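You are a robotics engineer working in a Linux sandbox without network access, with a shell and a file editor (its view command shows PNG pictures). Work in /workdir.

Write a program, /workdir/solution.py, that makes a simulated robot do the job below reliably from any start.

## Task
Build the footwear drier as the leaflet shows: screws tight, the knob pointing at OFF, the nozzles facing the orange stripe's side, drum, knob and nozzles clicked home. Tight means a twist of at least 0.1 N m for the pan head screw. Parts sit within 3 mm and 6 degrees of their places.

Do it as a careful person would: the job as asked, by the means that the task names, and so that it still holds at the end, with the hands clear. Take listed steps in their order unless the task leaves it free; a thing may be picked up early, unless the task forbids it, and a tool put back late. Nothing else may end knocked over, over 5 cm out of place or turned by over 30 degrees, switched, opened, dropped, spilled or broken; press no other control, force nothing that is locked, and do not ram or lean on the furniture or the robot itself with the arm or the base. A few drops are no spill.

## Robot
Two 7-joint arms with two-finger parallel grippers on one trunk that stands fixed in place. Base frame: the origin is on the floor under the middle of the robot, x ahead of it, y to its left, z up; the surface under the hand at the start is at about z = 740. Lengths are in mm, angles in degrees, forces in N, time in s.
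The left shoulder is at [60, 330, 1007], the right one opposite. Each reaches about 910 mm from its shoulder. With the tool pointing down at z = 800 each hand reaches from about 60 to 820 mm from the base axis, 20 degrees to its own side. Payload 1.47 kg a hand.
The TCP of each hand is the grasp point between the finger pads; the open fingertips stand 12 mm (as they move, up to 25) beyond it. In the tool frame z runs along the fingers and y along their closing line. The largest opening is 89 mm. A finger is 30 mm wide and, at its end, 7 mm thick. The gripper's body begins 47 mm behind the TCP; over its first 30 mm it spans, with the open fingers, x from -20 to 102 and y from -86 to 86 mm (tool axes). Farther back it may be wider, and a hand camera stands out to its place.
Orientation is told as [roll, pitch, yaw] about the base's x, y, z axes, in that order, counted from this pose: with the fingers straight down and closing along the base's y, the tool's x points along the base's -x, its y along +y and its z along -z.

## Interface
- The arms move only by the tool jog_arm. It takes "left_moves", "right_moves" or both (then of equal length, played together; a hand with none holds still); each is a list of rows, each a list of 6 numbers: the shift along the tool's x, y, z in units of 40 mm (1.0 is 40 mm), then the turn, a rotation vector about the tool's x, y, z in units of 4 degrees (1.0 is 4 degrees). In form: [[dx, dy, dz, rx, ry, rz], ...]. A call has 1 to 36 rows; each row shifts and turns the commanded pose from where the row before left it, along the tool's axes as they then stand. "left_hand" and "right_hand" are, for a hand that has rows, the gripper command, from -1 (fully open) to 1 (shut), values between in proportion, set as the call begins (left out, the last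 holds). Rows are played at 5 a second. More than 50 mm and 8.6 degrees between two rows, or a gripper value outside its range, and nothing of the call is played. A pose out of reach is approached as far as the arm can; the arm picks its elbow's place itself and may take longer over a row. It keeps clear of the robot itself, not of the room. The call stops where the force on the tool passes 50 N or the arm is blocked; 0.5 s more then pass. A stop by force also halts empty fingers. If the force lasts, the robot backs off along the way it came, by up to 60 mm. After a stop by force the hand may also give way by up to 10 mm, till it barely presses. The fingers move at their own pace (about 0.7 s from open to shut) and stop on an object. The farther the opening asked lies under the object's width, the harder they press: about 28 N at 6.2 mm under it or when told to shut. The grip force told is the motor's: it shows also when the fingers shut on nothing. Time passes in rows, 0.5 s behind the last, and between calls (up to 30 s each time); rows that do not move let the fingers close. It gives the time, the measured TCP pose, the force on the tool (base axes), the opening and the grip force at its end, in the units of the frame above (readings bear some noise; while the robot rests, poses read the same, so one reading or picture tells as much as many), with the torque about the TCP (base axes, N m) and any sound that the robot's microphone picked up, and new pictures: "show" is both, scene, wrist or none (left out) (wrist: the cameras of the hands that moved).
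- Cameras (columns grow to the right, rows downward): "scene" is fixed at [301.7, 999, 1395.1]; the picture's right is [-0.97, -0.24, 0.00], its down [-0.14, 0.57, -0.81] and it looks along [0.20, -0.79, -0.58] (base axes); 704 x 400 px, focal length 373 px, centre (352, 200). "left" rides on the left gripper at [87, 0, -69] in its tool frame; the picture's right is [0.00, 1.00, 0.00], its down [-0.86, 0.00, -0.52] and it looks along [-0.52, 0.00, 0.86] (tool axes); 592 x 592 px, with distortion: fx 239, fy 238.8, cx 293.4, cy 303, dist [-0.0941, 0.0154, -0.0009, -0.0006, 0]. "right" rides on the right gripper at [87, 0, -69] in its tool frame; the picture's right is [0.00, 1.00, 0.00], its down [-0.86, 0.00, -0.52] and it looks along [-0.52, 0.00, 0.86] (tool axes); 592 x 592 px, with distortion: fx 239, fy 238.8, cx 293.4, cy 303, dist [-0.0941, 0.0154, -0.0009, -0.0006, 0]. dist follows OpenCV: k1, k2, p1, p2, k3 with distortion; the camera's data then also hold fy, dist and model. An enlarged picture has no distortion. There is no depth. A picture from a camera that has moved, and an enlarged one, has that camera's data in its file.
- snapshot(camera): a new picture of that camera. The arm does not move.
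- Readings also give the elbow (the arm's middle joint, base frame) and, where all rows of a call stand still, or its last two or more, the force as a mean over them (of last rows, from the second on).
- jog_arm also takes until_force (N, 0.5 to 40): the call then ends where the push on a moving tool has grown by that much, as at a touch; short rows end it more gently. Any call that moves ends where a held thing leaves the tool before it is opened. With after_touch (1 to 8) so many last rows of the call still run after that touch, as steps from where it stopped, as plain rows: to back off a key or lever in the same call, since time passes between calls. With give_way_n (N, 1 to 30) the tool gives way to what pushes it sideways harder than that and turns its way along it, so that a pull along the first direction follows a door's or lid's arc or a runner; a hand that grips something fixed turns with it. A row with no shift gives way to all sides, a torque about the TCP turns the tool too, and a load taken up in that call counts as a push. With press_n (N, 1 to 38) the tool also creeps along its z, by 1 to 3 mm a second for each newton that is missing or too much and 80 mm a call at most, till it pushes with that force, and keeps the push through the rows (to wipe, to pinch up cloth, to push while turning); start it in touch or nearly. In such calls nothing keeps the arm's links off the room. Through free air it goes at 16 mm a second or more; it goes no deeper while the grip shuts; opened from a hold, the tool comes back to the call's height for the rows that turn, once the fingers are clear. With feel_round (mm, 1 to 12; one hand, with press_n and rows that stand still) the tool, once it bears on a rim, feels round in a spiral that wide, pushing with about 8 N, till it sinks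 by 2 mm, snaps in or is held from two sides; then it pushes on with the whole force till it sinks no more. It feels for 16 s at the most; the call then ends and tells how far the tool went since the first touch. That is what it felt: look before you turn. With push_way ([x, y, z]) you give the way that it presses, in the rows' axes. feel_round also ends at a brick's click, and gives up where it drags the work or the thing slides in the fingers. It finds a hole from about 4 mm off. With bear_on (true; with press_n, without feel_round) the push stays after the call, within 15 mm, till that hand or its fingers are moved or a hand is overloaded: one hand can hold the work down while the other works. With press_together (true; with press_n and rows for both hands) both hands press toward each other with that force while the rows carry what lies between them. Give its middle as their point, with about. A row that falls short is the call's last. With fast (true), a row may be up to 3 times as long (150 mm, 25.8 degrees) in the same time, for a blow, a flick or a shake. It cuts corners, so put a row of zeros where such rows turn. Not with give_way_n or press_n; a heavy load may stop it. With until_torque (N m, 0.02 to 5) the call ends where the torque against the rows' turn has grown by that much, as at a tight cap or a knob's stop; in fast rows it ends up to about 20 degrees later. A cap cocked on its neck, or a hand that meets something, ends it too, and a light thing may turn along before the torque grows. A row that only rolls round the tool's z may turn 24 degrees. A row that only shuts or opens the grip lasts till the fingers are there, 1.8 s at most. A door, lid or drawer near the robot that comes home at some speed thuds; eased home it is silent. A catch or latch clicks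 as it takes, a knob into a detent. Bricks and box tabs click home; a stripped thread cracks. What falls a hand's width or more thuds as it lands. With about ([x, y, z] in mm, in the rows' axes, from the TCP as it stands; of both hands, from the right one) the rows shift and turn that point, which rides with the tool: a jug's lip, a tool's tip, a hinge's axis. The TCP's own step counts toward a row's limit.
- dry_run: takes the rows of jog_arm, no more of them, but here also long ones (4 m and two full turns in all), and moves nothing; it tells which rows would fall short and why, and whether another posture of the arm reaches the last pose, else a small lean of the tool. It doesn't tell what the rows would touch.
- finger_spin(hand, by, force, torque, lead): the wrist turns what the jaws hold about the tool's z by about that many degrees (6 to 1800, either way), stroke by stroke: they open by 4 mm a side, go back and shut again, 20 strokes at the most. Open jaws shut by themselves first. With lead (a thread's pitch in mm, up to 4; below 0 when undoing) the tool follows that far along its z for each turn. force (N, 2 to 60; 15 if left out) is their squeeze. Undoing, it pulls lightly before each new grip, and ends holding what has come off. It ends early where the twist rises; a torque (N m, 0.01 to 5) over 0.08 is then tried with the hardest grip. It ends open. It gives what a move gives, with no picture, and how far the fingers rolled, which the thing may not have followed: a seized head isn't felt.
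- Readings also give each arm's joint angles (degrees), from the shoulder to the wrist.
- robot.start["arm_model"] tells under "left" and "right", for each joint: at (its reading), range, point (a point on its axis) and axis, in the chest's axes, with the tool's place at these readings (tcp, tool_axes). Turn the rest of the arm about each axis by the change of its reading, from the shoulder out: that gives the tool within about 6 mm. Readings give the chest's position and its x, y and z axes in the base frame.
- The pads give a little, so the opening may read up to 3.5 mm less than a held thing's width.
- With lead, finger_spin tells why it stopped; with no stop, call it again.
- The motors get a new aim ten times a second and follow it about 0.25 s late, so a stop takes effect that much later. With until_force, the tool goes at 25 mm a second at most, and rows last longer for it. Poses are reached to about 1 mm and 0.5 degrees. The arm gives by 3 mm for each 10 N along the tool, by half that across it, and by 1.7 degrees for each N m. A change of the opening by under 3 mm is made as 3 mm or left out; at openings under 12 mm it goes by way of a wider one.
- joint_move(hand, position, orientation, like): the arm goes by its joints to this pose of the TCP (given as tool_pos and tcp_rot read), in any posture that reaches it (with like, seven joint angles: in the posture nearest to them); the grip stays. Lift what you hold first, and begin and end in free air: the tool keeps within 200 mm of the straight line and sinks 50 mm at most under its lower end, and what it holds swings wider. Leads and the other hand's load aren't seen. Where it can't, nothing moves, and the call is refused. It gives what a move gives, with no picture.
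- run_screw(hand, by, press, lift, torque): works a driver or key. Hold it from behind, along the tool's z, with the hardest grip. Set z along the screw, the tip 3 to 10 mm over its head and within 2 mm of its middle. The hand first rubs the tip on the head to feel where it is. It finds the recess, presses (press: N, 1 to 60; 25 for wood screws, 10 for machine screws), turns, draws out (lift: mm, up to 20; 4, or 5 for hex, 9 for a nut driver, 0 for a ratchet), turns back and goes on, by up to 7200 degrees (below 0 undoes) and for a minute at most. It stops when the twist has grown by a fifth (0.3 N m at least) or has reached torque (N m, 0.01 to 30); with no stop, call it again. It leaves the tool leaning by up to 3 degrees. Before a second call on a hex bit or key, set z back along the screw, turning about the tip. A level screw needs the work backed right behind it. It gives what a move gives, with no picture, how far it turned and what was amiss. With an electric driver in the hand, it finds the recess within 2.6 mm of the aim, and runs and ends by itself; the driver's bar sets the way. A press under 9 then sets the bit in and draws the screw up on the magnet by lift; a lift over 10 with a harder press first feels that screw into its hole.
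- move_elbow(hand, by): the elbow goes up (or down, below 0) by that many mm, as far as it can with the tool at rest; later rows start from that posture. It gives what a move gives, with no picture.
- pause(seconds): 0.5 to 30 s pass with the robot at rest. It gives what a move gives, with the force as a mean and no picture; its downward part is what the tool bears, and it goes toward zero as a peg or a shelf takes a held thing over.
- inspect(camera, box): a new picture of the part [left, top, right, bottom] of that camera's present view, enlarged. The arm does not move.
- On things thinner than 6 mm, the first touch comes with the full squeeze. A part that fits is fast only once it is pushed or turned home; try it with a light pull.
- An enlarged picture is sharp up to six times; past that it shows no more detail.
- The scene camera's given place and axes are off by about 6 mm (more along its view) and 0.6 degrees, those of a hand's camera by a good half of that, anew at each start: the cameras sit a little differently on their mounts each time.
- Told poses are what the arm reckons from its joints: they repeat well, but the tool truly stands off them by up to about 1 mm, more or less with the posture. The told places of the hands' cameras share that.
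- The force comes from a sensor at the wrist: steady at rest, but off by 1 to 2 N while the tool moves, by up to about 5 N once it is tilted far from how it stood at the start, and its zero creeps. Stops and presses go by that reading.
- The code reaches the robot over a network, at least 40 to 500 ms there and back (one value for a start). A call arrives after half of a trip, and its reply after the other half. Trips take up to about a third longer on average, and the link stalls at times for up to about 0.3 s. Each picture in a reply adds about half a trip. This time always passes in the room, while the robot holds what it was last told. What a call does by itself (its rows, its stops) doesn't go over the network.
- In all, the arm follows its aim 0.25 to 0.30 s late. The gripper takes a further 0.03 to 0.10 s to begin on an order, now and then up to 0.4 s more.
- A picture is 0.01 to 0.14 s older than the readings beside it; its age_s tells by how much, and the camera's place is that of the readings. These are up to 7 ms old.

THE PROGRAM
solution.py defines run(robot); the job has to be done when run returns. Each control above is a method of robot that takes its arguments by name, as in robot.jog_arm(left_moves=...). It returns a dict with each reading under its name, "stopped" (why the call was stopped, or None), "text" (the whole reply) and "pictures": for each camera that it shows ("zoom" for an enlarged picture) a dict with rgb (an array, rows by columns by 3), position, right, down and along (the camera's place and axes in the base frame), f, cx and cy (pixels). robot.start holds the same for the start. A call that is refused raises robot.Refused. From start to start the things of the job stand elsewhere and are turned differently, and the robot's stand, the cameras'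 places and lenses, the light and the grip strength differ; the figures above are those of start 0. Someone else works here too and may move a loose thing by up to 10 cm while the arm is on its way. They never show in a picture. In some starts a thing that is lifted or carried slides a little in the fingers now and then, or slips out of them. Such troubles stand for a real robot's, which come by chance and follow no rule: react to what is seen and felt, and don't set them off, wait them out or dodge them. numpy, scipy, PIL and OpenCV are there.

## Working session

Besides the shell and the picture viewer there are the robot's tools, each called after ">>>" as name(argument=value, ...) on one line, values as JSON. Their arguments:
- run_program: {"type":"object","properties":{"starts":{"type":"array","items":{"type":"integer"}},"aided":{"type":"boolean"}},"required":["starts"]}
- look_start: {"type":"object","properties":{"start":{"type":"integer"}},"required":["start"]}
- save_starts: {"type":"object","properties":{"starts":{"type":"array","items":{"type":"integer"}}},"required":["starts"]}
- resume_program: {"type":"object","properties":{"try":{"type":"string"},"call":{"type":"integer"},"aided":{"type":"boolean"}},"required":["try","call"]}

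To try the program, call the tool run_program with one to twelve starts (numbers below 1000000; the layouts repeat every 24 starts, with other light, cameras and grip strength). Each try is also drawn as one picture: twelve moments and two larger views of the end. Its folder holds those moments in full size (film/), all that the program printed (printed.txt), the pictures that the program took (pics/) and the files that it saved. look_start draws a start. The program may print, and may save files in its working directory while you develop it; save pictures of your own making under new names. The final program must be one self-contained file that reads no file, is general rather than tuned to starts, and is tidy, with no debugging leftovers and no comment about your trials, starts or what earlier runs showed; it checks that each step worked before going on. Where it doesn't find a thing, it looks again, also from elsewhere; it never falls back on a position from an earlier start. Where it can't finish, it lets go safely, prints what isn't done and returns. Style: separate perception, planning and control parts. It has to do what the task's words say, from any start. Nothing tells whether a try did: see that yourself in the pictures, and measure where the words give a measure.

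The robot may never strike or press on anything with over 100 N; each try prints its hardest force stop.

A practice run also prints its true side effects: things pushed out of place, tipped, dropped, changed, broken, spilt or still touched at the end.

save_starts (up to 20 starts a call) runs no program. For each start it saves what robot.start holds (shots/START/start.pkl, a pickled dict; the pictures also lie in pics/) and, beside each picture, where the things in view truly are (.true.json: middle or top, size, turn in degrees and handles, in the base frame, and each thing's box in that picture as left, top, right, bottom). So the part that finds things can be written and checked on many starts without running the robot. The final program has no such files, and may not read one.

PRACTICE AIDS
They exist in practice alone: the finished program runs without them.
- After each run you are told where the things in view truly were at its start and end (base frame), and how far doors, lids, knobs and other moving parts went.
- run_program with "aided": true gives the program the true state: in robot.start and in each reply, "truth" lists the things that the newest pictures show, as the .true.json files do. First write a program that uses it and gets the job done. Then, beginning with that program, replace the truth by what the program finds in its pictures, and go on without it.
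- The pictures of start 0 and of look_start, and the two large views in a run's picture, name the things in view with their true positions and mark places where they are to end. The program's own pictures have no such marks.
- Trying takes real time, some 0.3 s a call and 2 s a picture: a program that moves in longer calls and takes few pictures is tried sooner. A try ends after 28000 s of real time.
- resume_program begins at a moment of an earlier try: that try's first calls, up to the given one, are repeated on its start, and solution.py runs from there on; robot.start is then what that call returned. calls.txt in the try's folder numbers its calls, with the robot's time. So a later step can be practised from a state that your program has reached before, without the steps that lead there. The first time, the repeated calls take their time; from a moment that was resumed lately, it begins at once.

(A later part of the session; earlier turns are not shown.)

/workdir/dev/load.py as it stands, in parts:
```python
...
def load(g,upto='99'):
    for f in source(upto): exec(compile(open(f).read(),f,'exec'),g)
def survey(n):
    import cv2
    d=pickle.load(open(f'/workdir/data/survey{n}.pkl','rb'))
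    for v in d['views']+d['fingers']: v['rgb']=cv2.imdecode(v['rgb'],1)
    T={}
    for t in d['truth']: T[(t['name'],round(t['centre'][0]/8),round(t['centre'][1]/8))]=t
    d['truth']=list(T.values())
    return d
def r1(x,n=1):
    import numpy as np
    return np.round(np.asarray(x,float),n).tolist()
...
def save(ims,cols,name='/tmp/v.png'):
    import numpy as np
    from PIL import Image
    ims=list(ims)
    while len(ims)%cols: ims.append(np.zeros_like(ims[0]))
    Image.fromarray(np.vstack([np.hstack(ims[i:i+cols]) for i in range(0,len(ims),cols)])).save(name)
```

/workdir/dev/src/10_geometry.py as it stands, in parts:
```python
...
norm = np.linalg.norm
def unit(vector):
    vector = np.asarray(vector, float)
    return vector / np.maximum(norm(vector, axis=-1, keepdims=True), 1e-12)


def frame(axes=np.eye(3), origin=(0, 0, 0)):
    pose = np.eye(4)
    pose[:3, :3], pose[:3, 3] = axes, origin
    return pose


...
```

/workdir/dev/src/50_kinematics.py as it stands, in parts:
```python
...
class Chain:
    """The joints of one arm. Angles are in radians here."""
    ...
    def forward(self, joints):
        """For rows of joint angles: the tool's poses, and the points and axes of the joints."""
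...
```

View /tmp/v.png

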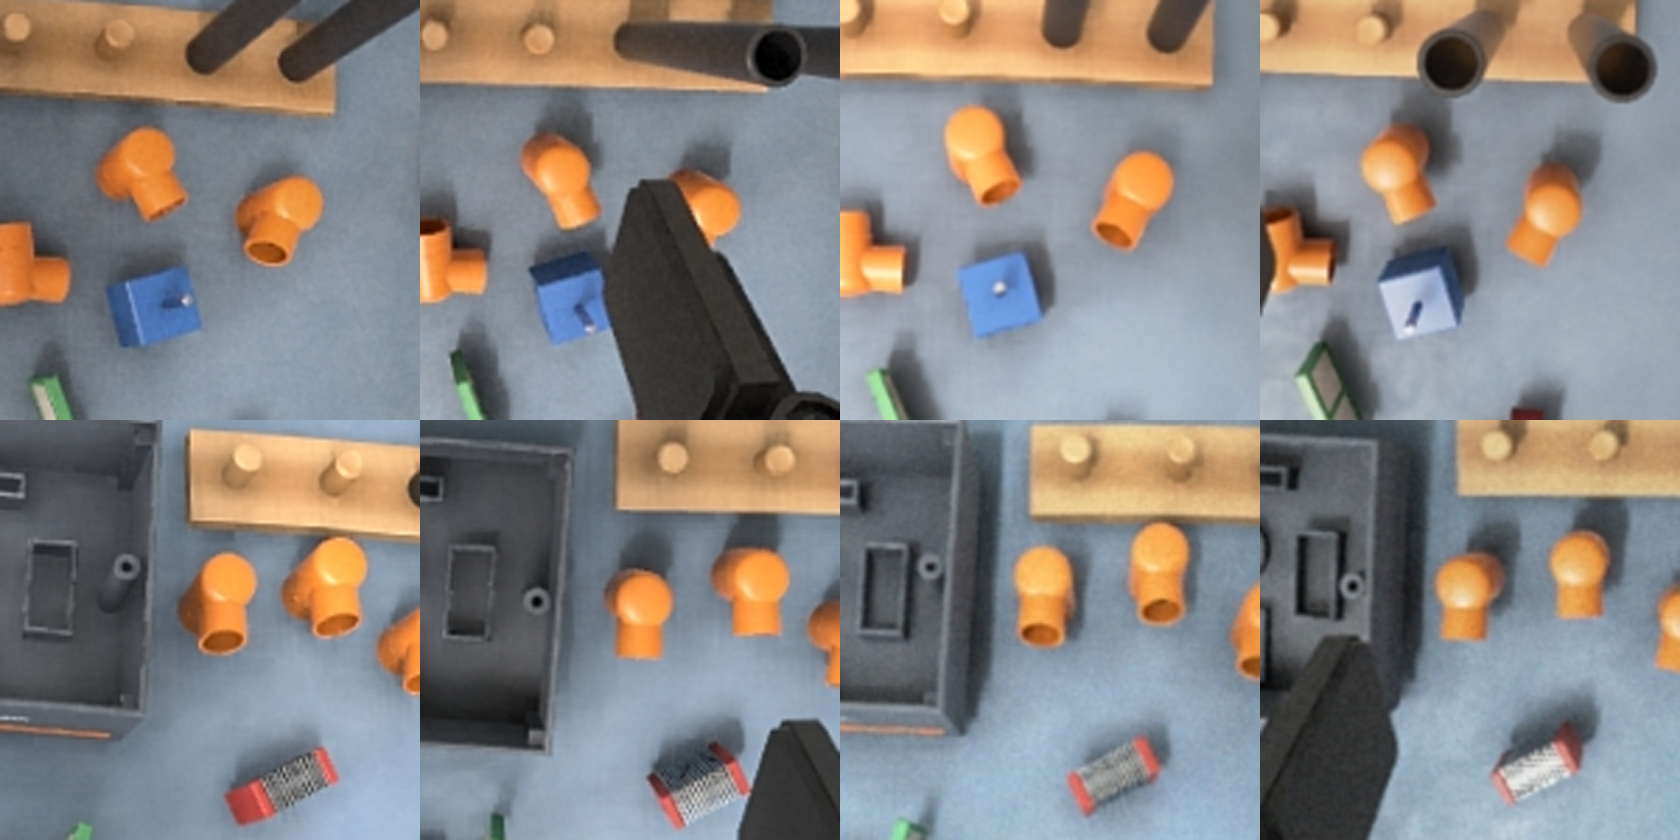

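```bash
cd /workdir; cat > /tmp/t.py <<'E'
import sys; sys.path.insert(0,'/workdir/dev')
from load import *
load(globals(),'35')
def told(p):
    l,_,r=np.linalg.svd(np.c_[p['right'],p['down'],p['along']]); return frame(l@r,p['position'])
ims=[]
for n in range(12):
    d=survey(n); p=d['views'][9]; ims.append(cv2.resize(p['rgb'],None,fx=.5,fy=.5,interpolation=cv2.INTER_AREA))
save(ims,6)
def posture(tools,S,K):
    z=tools[:,:3,2]; fl=tools[:,:3,3]-314*z; fore=unit((fl-S)*(1,1,0))
    for _ in range(4):
        out=unit(fore-(fore*z).sum(1,keepdims=True)*z); w=fl-76*out; L=norm(w-S,axis=1,keepdims=True); way=(w-S)/L; up=unit(Z-way[:,2:]*way)
        al=(298**2-351**2+L*L)/(2*L); h=np.sqrt(298**2-al*al); e=S+al*way+h*up; a=np.arctan2(h,L-al)+np.radians(K); fore=np.cos(a)*way-np.sin(a)*up
    return e,L[:,0],np.degrees(np.arccos((fore*z).sum(1))),np.degrees(np.arctan2((out*tools[:,:3,1]).sum(1),(out*tools[:,:3,0]).sum(1)))
d=survey(0)
for p in d['views']:
    S=np.array([60,330 if p['side']=='left' else -330,1007.]); print(p['side'],r1(np.degrees(p['q']),0),[r1(posture(p['tool'][None],S,K)[2:],0) for K in (12.7,-12.7)])
for n in (15,1,3,8,17,18,19): print(n,[(t['centre'],t['size'],t.get('tilt')) for t in survey(n)['truth'] if 'screw' in t['name']])
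E
python /tmp/t.py; grep -h -E "press|desc|peck|off goal" runs/0{12,21}_start0/log.txt | cut -c1-210 | head -40
```

```text
left [-12.0, -15.0, -42.0, 120.0, 16.0, 55.0, -62.0] [[[69.0], [-70.0]], [[92.0], [-61.0]]]
left [-1.0, 9.0, -28.0, 101.0, 23.0, 48.0, -40.0] [[[55.0], [-36.0]], [[80.0], [-30.0]]]
left [-6.0, -48.0, -11.0, 150.0, -2.0, 50.0, -14.0] [[[64.0], [-25.0]], [[89.0], [-22.0]]]
left [1.0, 4.0, 2.0, 108.0, -3.0, 40.0, 5.0] [[[49.0], [5.0]], [[75.0], [4.0]]]
left [13.0, -37.0, 21.0, 142.0, -3.0, 50.0, 34.0] [[[65.0], [50.0]], [[89.0], [43.0]]]
left [5.0, 11.0, 27.0, 98.0, -25.0, 50.0, 43.0] [[[57.0], [39.0]], [[81.0], [32.0]]]
right [20.0, -26.0, 24.0, 133.0, -11.0, 51.0, 48.0] [[[66.0], [-59.0]], [[90.0], [-51.0]]]
right [9.0, 7.0, 14.0, 103.0, -17.0, 45.0, 31.0] [[[53.0], [-29.0]], [[78.0], [-24.0]]]
right [-5.0, -0.0, 3.0, 112.0, 2.0, 40.0, -3.0] [[[49.0], [3.0]], [[74.0], [3.0]]]
right [-2.0, -51.0, 2.0, 152.0, 2.0, 51.0, -2.0] [[[64.0], [0.0]], [[89.0], [0.0]]]
15 [([455.0, 556.0, 762.0], [11.0, 11.0, 20.0], 0), ([594.0, 382.0, 744.0], [11.0, 11.0, 20.0], 79)]
1 [([446.0, 477.0, 744.0], [11.0, 11.0, 20.0], 79), ([492.0, 552.0, 756.0], [11.0, 11.0, 20.0], 79)]
3 [([455.0, 645.0, 744.0], [11.0, 11.0, 20.0], 79), ([513.0, 481.0, 756.0], [11.0, 11.0, 20.0], 79)]
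8 [([458.0, 439.0, 756.0], [11.0, 11.0, 20.0], 79), ([537.0, 360.0, 744.0], [11.0, 11.0, 20.0], 79)]
17 [([494.0, 543.0, 744.0], [11.0, 11.0, 20.0], 79), ([341.0, 511.0, 756.0], [11.0, 11.0, 20.0], 79)]
18 [([523.0, 600.0, 744.0], [11.0, 11.0, 20.0], 79), ([421.0, 541.0, 756.0], [11.0, 11.0, 20.0], 79)]
19 [([456.0, 510.0, 756.0], [11.0, 11.0, 20.0], 79), ([410.0, 249.0, 744.0], [11.0, 11.0, 20.0], 79)]
372.3 l desc [504.7, 274.3, 778.4] [0.1, -0.1, -171.4] F [-0.2, 0.2, -0.2] T [-0.03, -0.05, 0.0] o 54.5 0.0   
  off goal [-0.39, -0.32, 2.05, -0.06, -0.03, 0.1]
674.7 l desc [501.2, 381.8, 777.5] [0.1, -0.2, 178.4] F [-0.7, 0.3, -0.5] T [-0.04, -0.12, -0.01] o 44.0 0.1  {'stops so far': '1, the hardest at 50 N'} 
  off goal [-0.28, 0.25, 12.42, 0.01, -0.01, -0.15]
690.3 l press6 [556.1, 128.3, 835.6] [0.1, -0.1, -179.5] F [-2.8, 1.3, 4.6] T [-0.05, -0.01, 0.01] o 30.0 28.0  {'stops so far': '1, the hardest at 50 N'} 
  off goal [0.08, -0.06, -0.28, 0.01, -0.11, -0.15]
713.2 l desc [566.0, 259.3, 767.1] [-0.2, 0.1, -90.4] F [-0.3, 0.6, -0.4] T [-0.09, -0.08, -0.01] o 45.6 0.0  {'stops so far': '1, the hardest at 50 N'} 
  off goal [-0.39, 0.57, 16.26, -0.12, -0.18, 0.21]
730.3 l press6 [649.2, 129.6, 827.8] [0.0, 0.3, -121.5] F [-0.6, 0.3, 4.4] T [-0.04, 0.01, -0.02] o 32.1 27.7  {'stops so far': '1, the hardest at 50 N'} 
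  off goal [-0.35, -0.51, 2.76, -0.29, -0.08, 0.11]
732.2 l press12 [649.4, 129.5, 827.6] [0.0, 0.3, -121.5] F [-3.2, 1.0, 11.0] T [0.02, 0.11, -0.02] o 32.1 28.0  {'stops so far': '1, the hardest at 50 N'} 
  off goal [-0.45, -0.71, 2.56, -0.29, -0.08, 0.11]
734.1 l press18 [649.5, 129.4, 827.5] [0.0, 0.3, -121.5] F [-6.9, 2.3, 17.1] T [0.03, 0.2, -0.01] o 32.1 27.5  {'stops so far': '1, the hardest at 50 N'} 
  off goal [-0.55, -0.81, 2.46, -0.29, -0.08, 0.11]
735.9 l press24 [649.9, 129.2, 825.2] [0.1, 0.2, -121.5] F [-9.4, 3.3, 21.9] T [0.07, 0.15, -0.01] o 32.1 27.6  {'stops so far': '1, the hardest at 50 N'} 
  off goal [-0.82, -1.23, 0.16, -0.32, 0.06, 0.11]
737.8 l press30 [650.6, 129.4, 822.8] [0.0, 0.1, -121.6] F [-11.8, 4.8, 27.6] T [0.05, 0.39, -0.08] o 31.6 27.6  {'stops so far': '1, the hardest at 50 N'} 
  off goal [-0.64, -1.86, -2.24, -0.18, 0.09, 0.01]
739.7 l press36 [650.7, 129.4, 822.8] [0.0, 0.1, -121.6] F [-15.8, 6.4, 35.1] T [0.1, 0.47, -0.07] o 31.6 27.5  {'stops so far': '1, the hardest at 50 N'} 
  off goal [-0.64, -1.96, -2.24, -0.18, 0.09, 0.01]
```

View /tmp/v.png

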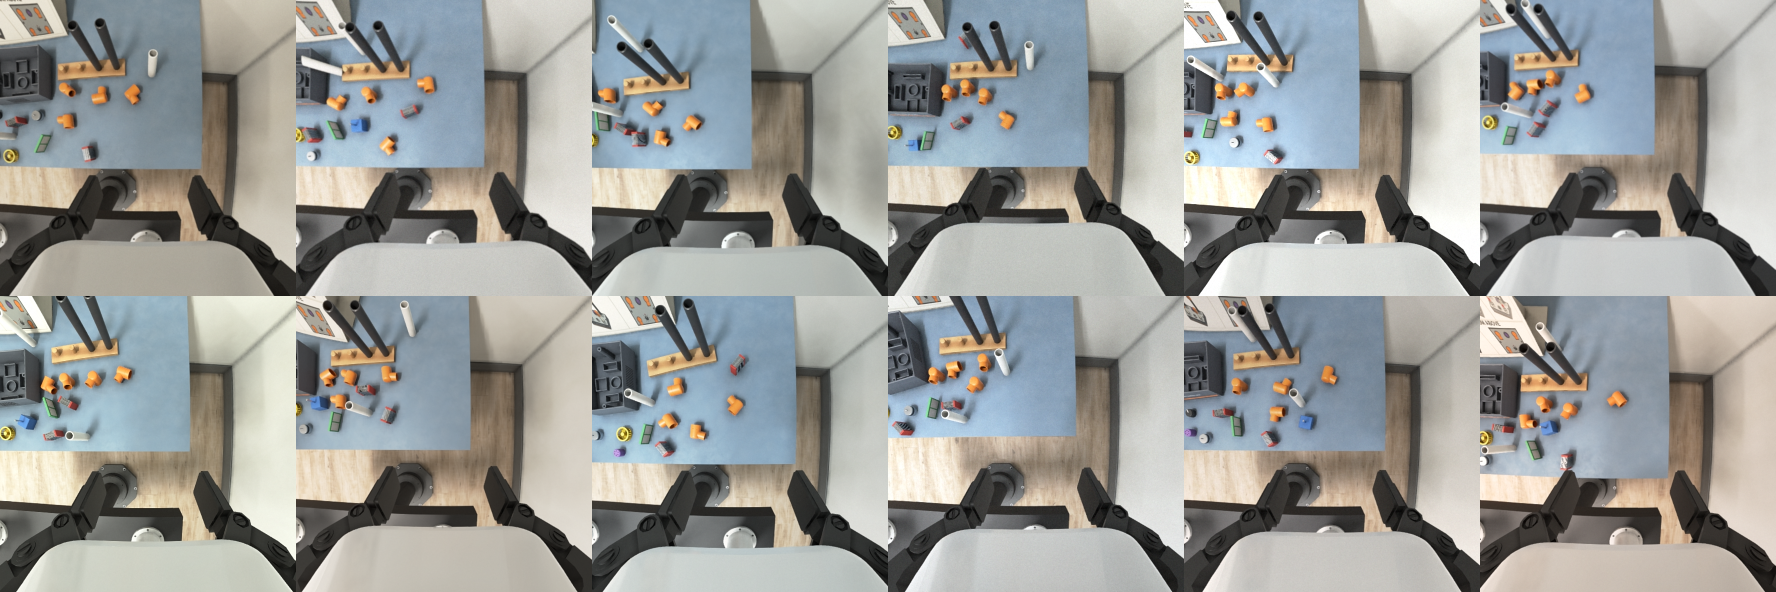

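```bash
cd /workdir; cat > /tmp/t.py <<'E'
import sys; sys.path.insert(0,'/workdir/dev')
from load import *
load(globals(),'50')
d=survey(0)
for side in ('left','right'):
    C=Chain(d['start'],side)
    for q in ([0,0,0,90,0,90,0],[0,0,0,112,0,40,0],[0,0,0,90,30,60,20]):
        T,P,A=C.forward(np.radians([q])); print(side,q,'tcp',r1(T[0,:3,3],0),'z',r1(T[0,:3,2],2),'x',r1(T[0,:3,0],2)); print('   ',r1(P[0],0)); print('   ',r1(A[0],2))
print(d['start']['arm_model']['left'].keys())
E
python /tmp/t.py; grep -h -E "stopped|leaves|left the" runs/0*/calls.txt 2>/dev/null | head -3; ls runs/023_start0; head -c 600 runs/023_start0/calls.txt
```

```text
left [0, 0, 0, 90, 0, 90, 0] tcp [531.0, 330.0, 1131.0] z [-0.0, 0.0, -1.0] x [1.0, 0.0, -0.0]
    [[60.0, 330.0, 1007.0], [60.0, 330.0, 1007.0], [60.0, 330.0, 1300.0], [112.0, 330.0, 1300.0], [455.0, 330.0, 1378.0], [455.0, 330.0, 1378.0], [531.0, 330.0, 1281.0]]
    [[0.0, 0.0, -1.0], [-0.0, 1.0, 0.0], [0.0, -0.0, -1.0], [-0.0, 1.0, -0.0], [-1.0, -0.0, 0.0], [-0.0, 1.0, -0.0], [0.0, -0.0, 1.0]]
left [0, 0, 0, 112, 0, 40, 0] tcp [642.0, 330.0, 1061.0] z [0.47, 0.0, -0.88] x [0.88, 0.0, 0.47]
    [[60.0, 330.0, 1007.0], [60.0, 330.0, 1007.0], [60.0, 330.0, 1300.0], [112.0, 330.0, 1300.0], [459.0, 330.0, 1244.0], [459.0, 330.0, 1244.0], [572.0, 330.0, 1194.0]]
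    [[0.0, 0.0, -1.0], [-0.0, 1.0, 0.0], [0.0, -0.0, -1.0], [-0.0, 1.0, -0.0], [-0.93, -0.0, 0.37], [-0.0, 1.0, 0.0], [-0.47, -0.0, 0.88]]
left [0, 0, 0, 90, 30, 60, 20] tcp [644.0, 242.0, 1225.0] z [0.5, -0.43, -0.75] x [0.81, 0.53, 0.24]
    [[60.0, 330.0, 1007.0], [60.0, 330.0, 1007.0], [60.0, 330.0, 1300.0], [112.0, 330.0, 1300.0], [455.0, 330.0, 1378.0], [455.0, 330.0, 1378.0], [569.0, 307.0, 1338.0]]
    [[0.0, 0.0, -1.0], [-0.0, 1.0, 0.0], [0.0, -0.0, -1.0], [-0.0, 1.0, -0.0], [-1.0, -0.0, 0.0], [-0.0, 0.87, -0.5], [-0.5, 0.43, 0.75]]
right [0, 0, 0, 90, 0, 90, 0] tcp [531.0, -330.0, 1131.0] z [-0.0, 0.0, -1.0] x [1.0, 0.0, -0.0]
    [[60.0, -330.0, 1007.0], [60.0, -330.0, 1007.0], [60.0, -330.0, 1300.0], [113.0, -330.0, 1300.0], [455.0, -330.0, 1378.0], [455.0, -330.0, 1378.0], [531.0, -330.0, 1281.0]]
    [[0.0, 0.0, 1.0], [0.0, 1.0, 0.0], [0.0, 0.0, 1.0], [0.0, 1.0, 0.0], [1.0, -0.0, -0.0], [0.0, 1.0, 0.0], [-0.0, 0.0, -1.0]]
right [0, 0, 0, 112, 0, 40, 0] tcp [642.0, -330.0, 1061.0] z [0.47, -0.0, -0.88] x [0.88, -0.0, 0.47]
    [[60.0, -330.0, 1007.0], [60.0, -330.0, 1007.0], [60.0, -330.0, 1300.0], [113.0, -330.0, 1300.0], [459.0, -330.0, 1244.0], [459.0, -330.0, 1244.0], [572.0, -330.0, 1194.0]]
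    [[0.0, 0.0, 1.0], [0.0, 1.0, 0.0], [0.0, 0.0, 1.0], [0.0, 1.0, 0.0], [0.93, -0.0, -0.37], [0.0, 1.0, 0.0], [0.47, -0.0, -0.88]]
right [0, 0, 0, 90, 30, 60, 20] tcp [644.0, -242.0, 1225.0] z [0.5, 0.43, -0.75] x [0.81, -0.53, 0.24]
    [[60.0, -330.0, 1007.0], [60.0, -330.0, 1007.0], [60.0, -330.0, 1300.0], [113.0, -330.0, 1300.0], [455.0, -330.0, 1378.0], [455.0, -330.0, 1378.0], [569.0, -307.0, 1338.0]]
    [[0.0, 0.0, 1.0], [0.0, 1.0, 0.0], [0.0, 0.0, 1.0], [0.0, 1.0, 0.0], [1.0, -0.0, -0.0], [0.0, 0.87, 0.5], [0.5, 0.43, -0.75]]
dict_keys(['at', 'range', 'point', 'axis', 'slides', 'tcp', 'tool_axes'])
calls.txt
film
film.png
log.txt
n2_f.pkl
n2_z.pkl
n_done2_f.pkl
n_done2_z.pkl
n_done_f.pkl
n_done_z.pkl
n_f.pkl
n_z.pkl
ni2_f.pkl
ni2_z.pkl
ni_f.pkl
ni_z.pkl
pics
printed.txt
solution.py
1 3.9 s joint_move
2 7.2 s joint_move
3 9.9 s jog_arm
4 11.4 s jog_arm
5 11.5 s snapshot
6 11.8 s inspect
7 12.0 s inspect
8 12.2 s inspect
9 16.0 s jog_arm
10 16.1 s snapshot
11 16.4 s inspect
12 20.2 s jog_arm
13 20.3 s snapshot
14 20.6 s inspect
15 24.3 s jog_arm
16 24.5 s snapshot
17 24.7 s inspect
18 27.9 s jog_arm
19 29.8 s jog_arm
20 31.3 s jog_arm
21 31.4 s snapshot
22 31.6 s inspect
23 31.9 s inspect
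24 32.1 s inspect
25 34.9 s jog_arm
26 35.0 s snapshot
27 35.3 s inspect
28 38.0 s jog_arm
29 38.2 s snapshot
30 38.4 s inspect
31 41.2 s jog_arm
32 41.3 s snapshot
33 41.6 s inspect
34 4
```

```bash
cd /workdir; grep -l run_screw runs/0*/calls.txt; for f in $(grep -l "run_screw" runs/0*/solution.py); do echo == $f; sed -n '/^def run/,$p' $f | cut -c1-220; cut -c1-330 $(dirname $f)/log.txt; done | head -120
```

```text
runs/019_start0/calls.txt
runs/020_start0/calls.txt
runs/021_start0/calls.txt
runs/022_start0/calls.txt
runs/023_start0/calls.txt
== runs/019_start0/solution.py
def run(robot):
    L=XArm(robot,'left'); P=Body(PLATE,at(601.1,129.3,90.39,792.4)); C=Body(CASE,at(601,128.6,90.2)); home=L.pose
    tip=np.array([3.2,-1.9,181]); R=down(0,0,0,180)
    def T(z): return shift(*(np.array([600.4,225.2,808.6+z])-R[:3,:3]@tip))@R
    L.go(shift(z=1070-T(0)[2,3])@T(0)); L.go(T(6),rest=2,tag='over'); L.snap('sd_f'); L.zoom(np.array([600.4,225.2,808.6])+slab((25,25,-10),(25,25,25)),'sd_z')
    for i in range(3):
        L.read(robot.run_screw(hand='left',by=3600,press=10,lift=4,torque=0.4),'screw'); log(L.last['text'].split('chest axes')[1][50:]); log({k:v for k,v in L.last.items() if not k.startswith(('left_','right_','chest','
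        L.snap('sd%d_f'%i); L.zoom(np.array([600.4,225.2,808.6])+slab((25,25,-10),(25,25,25)),'sd%d_z'%i)
        if L.last['stopped'] or 1: break
    L.pause()
472.6 l over [596.3, 222.9, 995.9] [0.2, 0.1, 179.9] F [0.1, 0.1, -1.6] T [-0.01, -0.05, 0.0] o 31.6 28.2  {'stops so far': '1, the hardest at 50 N'} 
531.9 l screw [596.2, 223.4, 989.0] [0.6, -0.1, 17.9] F [0.1, 0.1, -1.2] T [-0.01, 0.0, -0.01] o 30.8 27.7  {'stops so far': '1, the hardest at 50 N', 'turned': 612.0} 
0]]
stops so far: 1, the hardest at 50 N
turned: 612.0
{'stopped': None, 'time_s': 531.9, 'stops so far': '1, the hardest at 50 N', 'turned': 612.0, 'pictures': {}}
534.7 l pause [596.3, 223.5, 989.1] [0.6, -0.2, 17.9] F [-0.0, 0.0, -1.2] T [0.03, -0.02, -0.01] o 30.8 27.4  {'stops so far': '1, the hardest at 50 N'} 
== runs/020_start0/solution.py
def run(robot):
    L=XArm(robot,'left'); P=Body(PLATE,at(601.1,129.3,90.39,792.4)); C=Body(CASE,at(601,128.6,90.2))
    for i in range(6):
        L.read(robot.run_screw(hand='left',by=3600,press=10,lift=4,torque=0.25),'screw'); log(L.last['text'].split('chest axes')[1][50:]); log({k:v for k,v in L.last.items() if not k.startswith(('left_','right_','chest',
        L.snap('sd%d_f'%i); L.zoom(np.array([600.4,225.2,803.6])+slab((25,25,-10),(25,25,25)),'sd%d_z'%i)
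        if L.last['stopped'] or abs(L.last.get('turned',0))<100 and 0: break
        if 'twist' in open('log.txt').read(): break
    L.pause()
587.9 l screw [598.3, 225.7, 986.4] [-0.3, 1.9, 37.7] F [-0.7, 0.4, -0.8] T [-0.05, -0.14, -0.01] o 30.4 28.3  {'stops so far': '1, the hardest at 50 N', 'turned': 913.0} 
0]]
stops so far: 1, the hardest at 50 N
turned: 913.0
{'stopped': None, 'time_s': 587.9, 'stops so far': '1, the hardest at 50 N', 'turned': 913.0, 'pictures': {}} [  -8.   16.   21.   94.   -4.   72. -128.]
642.6 l screw [600.0, 224.7, 978.8] [-0.1, 3.0, 166.4] F [-0.6, 0.4, 0.0] T [0.01, -0.11, -0.08] o 30.0 28.0  {'stops so far': '1, the hardest at 50 N', 'turned': 782.0} 
0.0, 1.0]]
stops so far: 1, the hardest at 50 N
turned: 782.0
stopped: the twist has grown
{'stopped': 'the twist has grown', 'time_s': 642.6, 'stops so far': '1, the hardest at 50 N', 'turned': 782.0, 'pictures': {}} [  4.  13.   8. 100.  -2.  64.  -1.]
645.3 l pause [600.0, 224.7, 978.8] [-0.1, 3.0, 166.5] F [-0.3, 0.2, -0.6] T [0.02, -0.05, -0.24] o 30.0 27.4  {'stops so far': '1, the hardest at 50 N'} 
```

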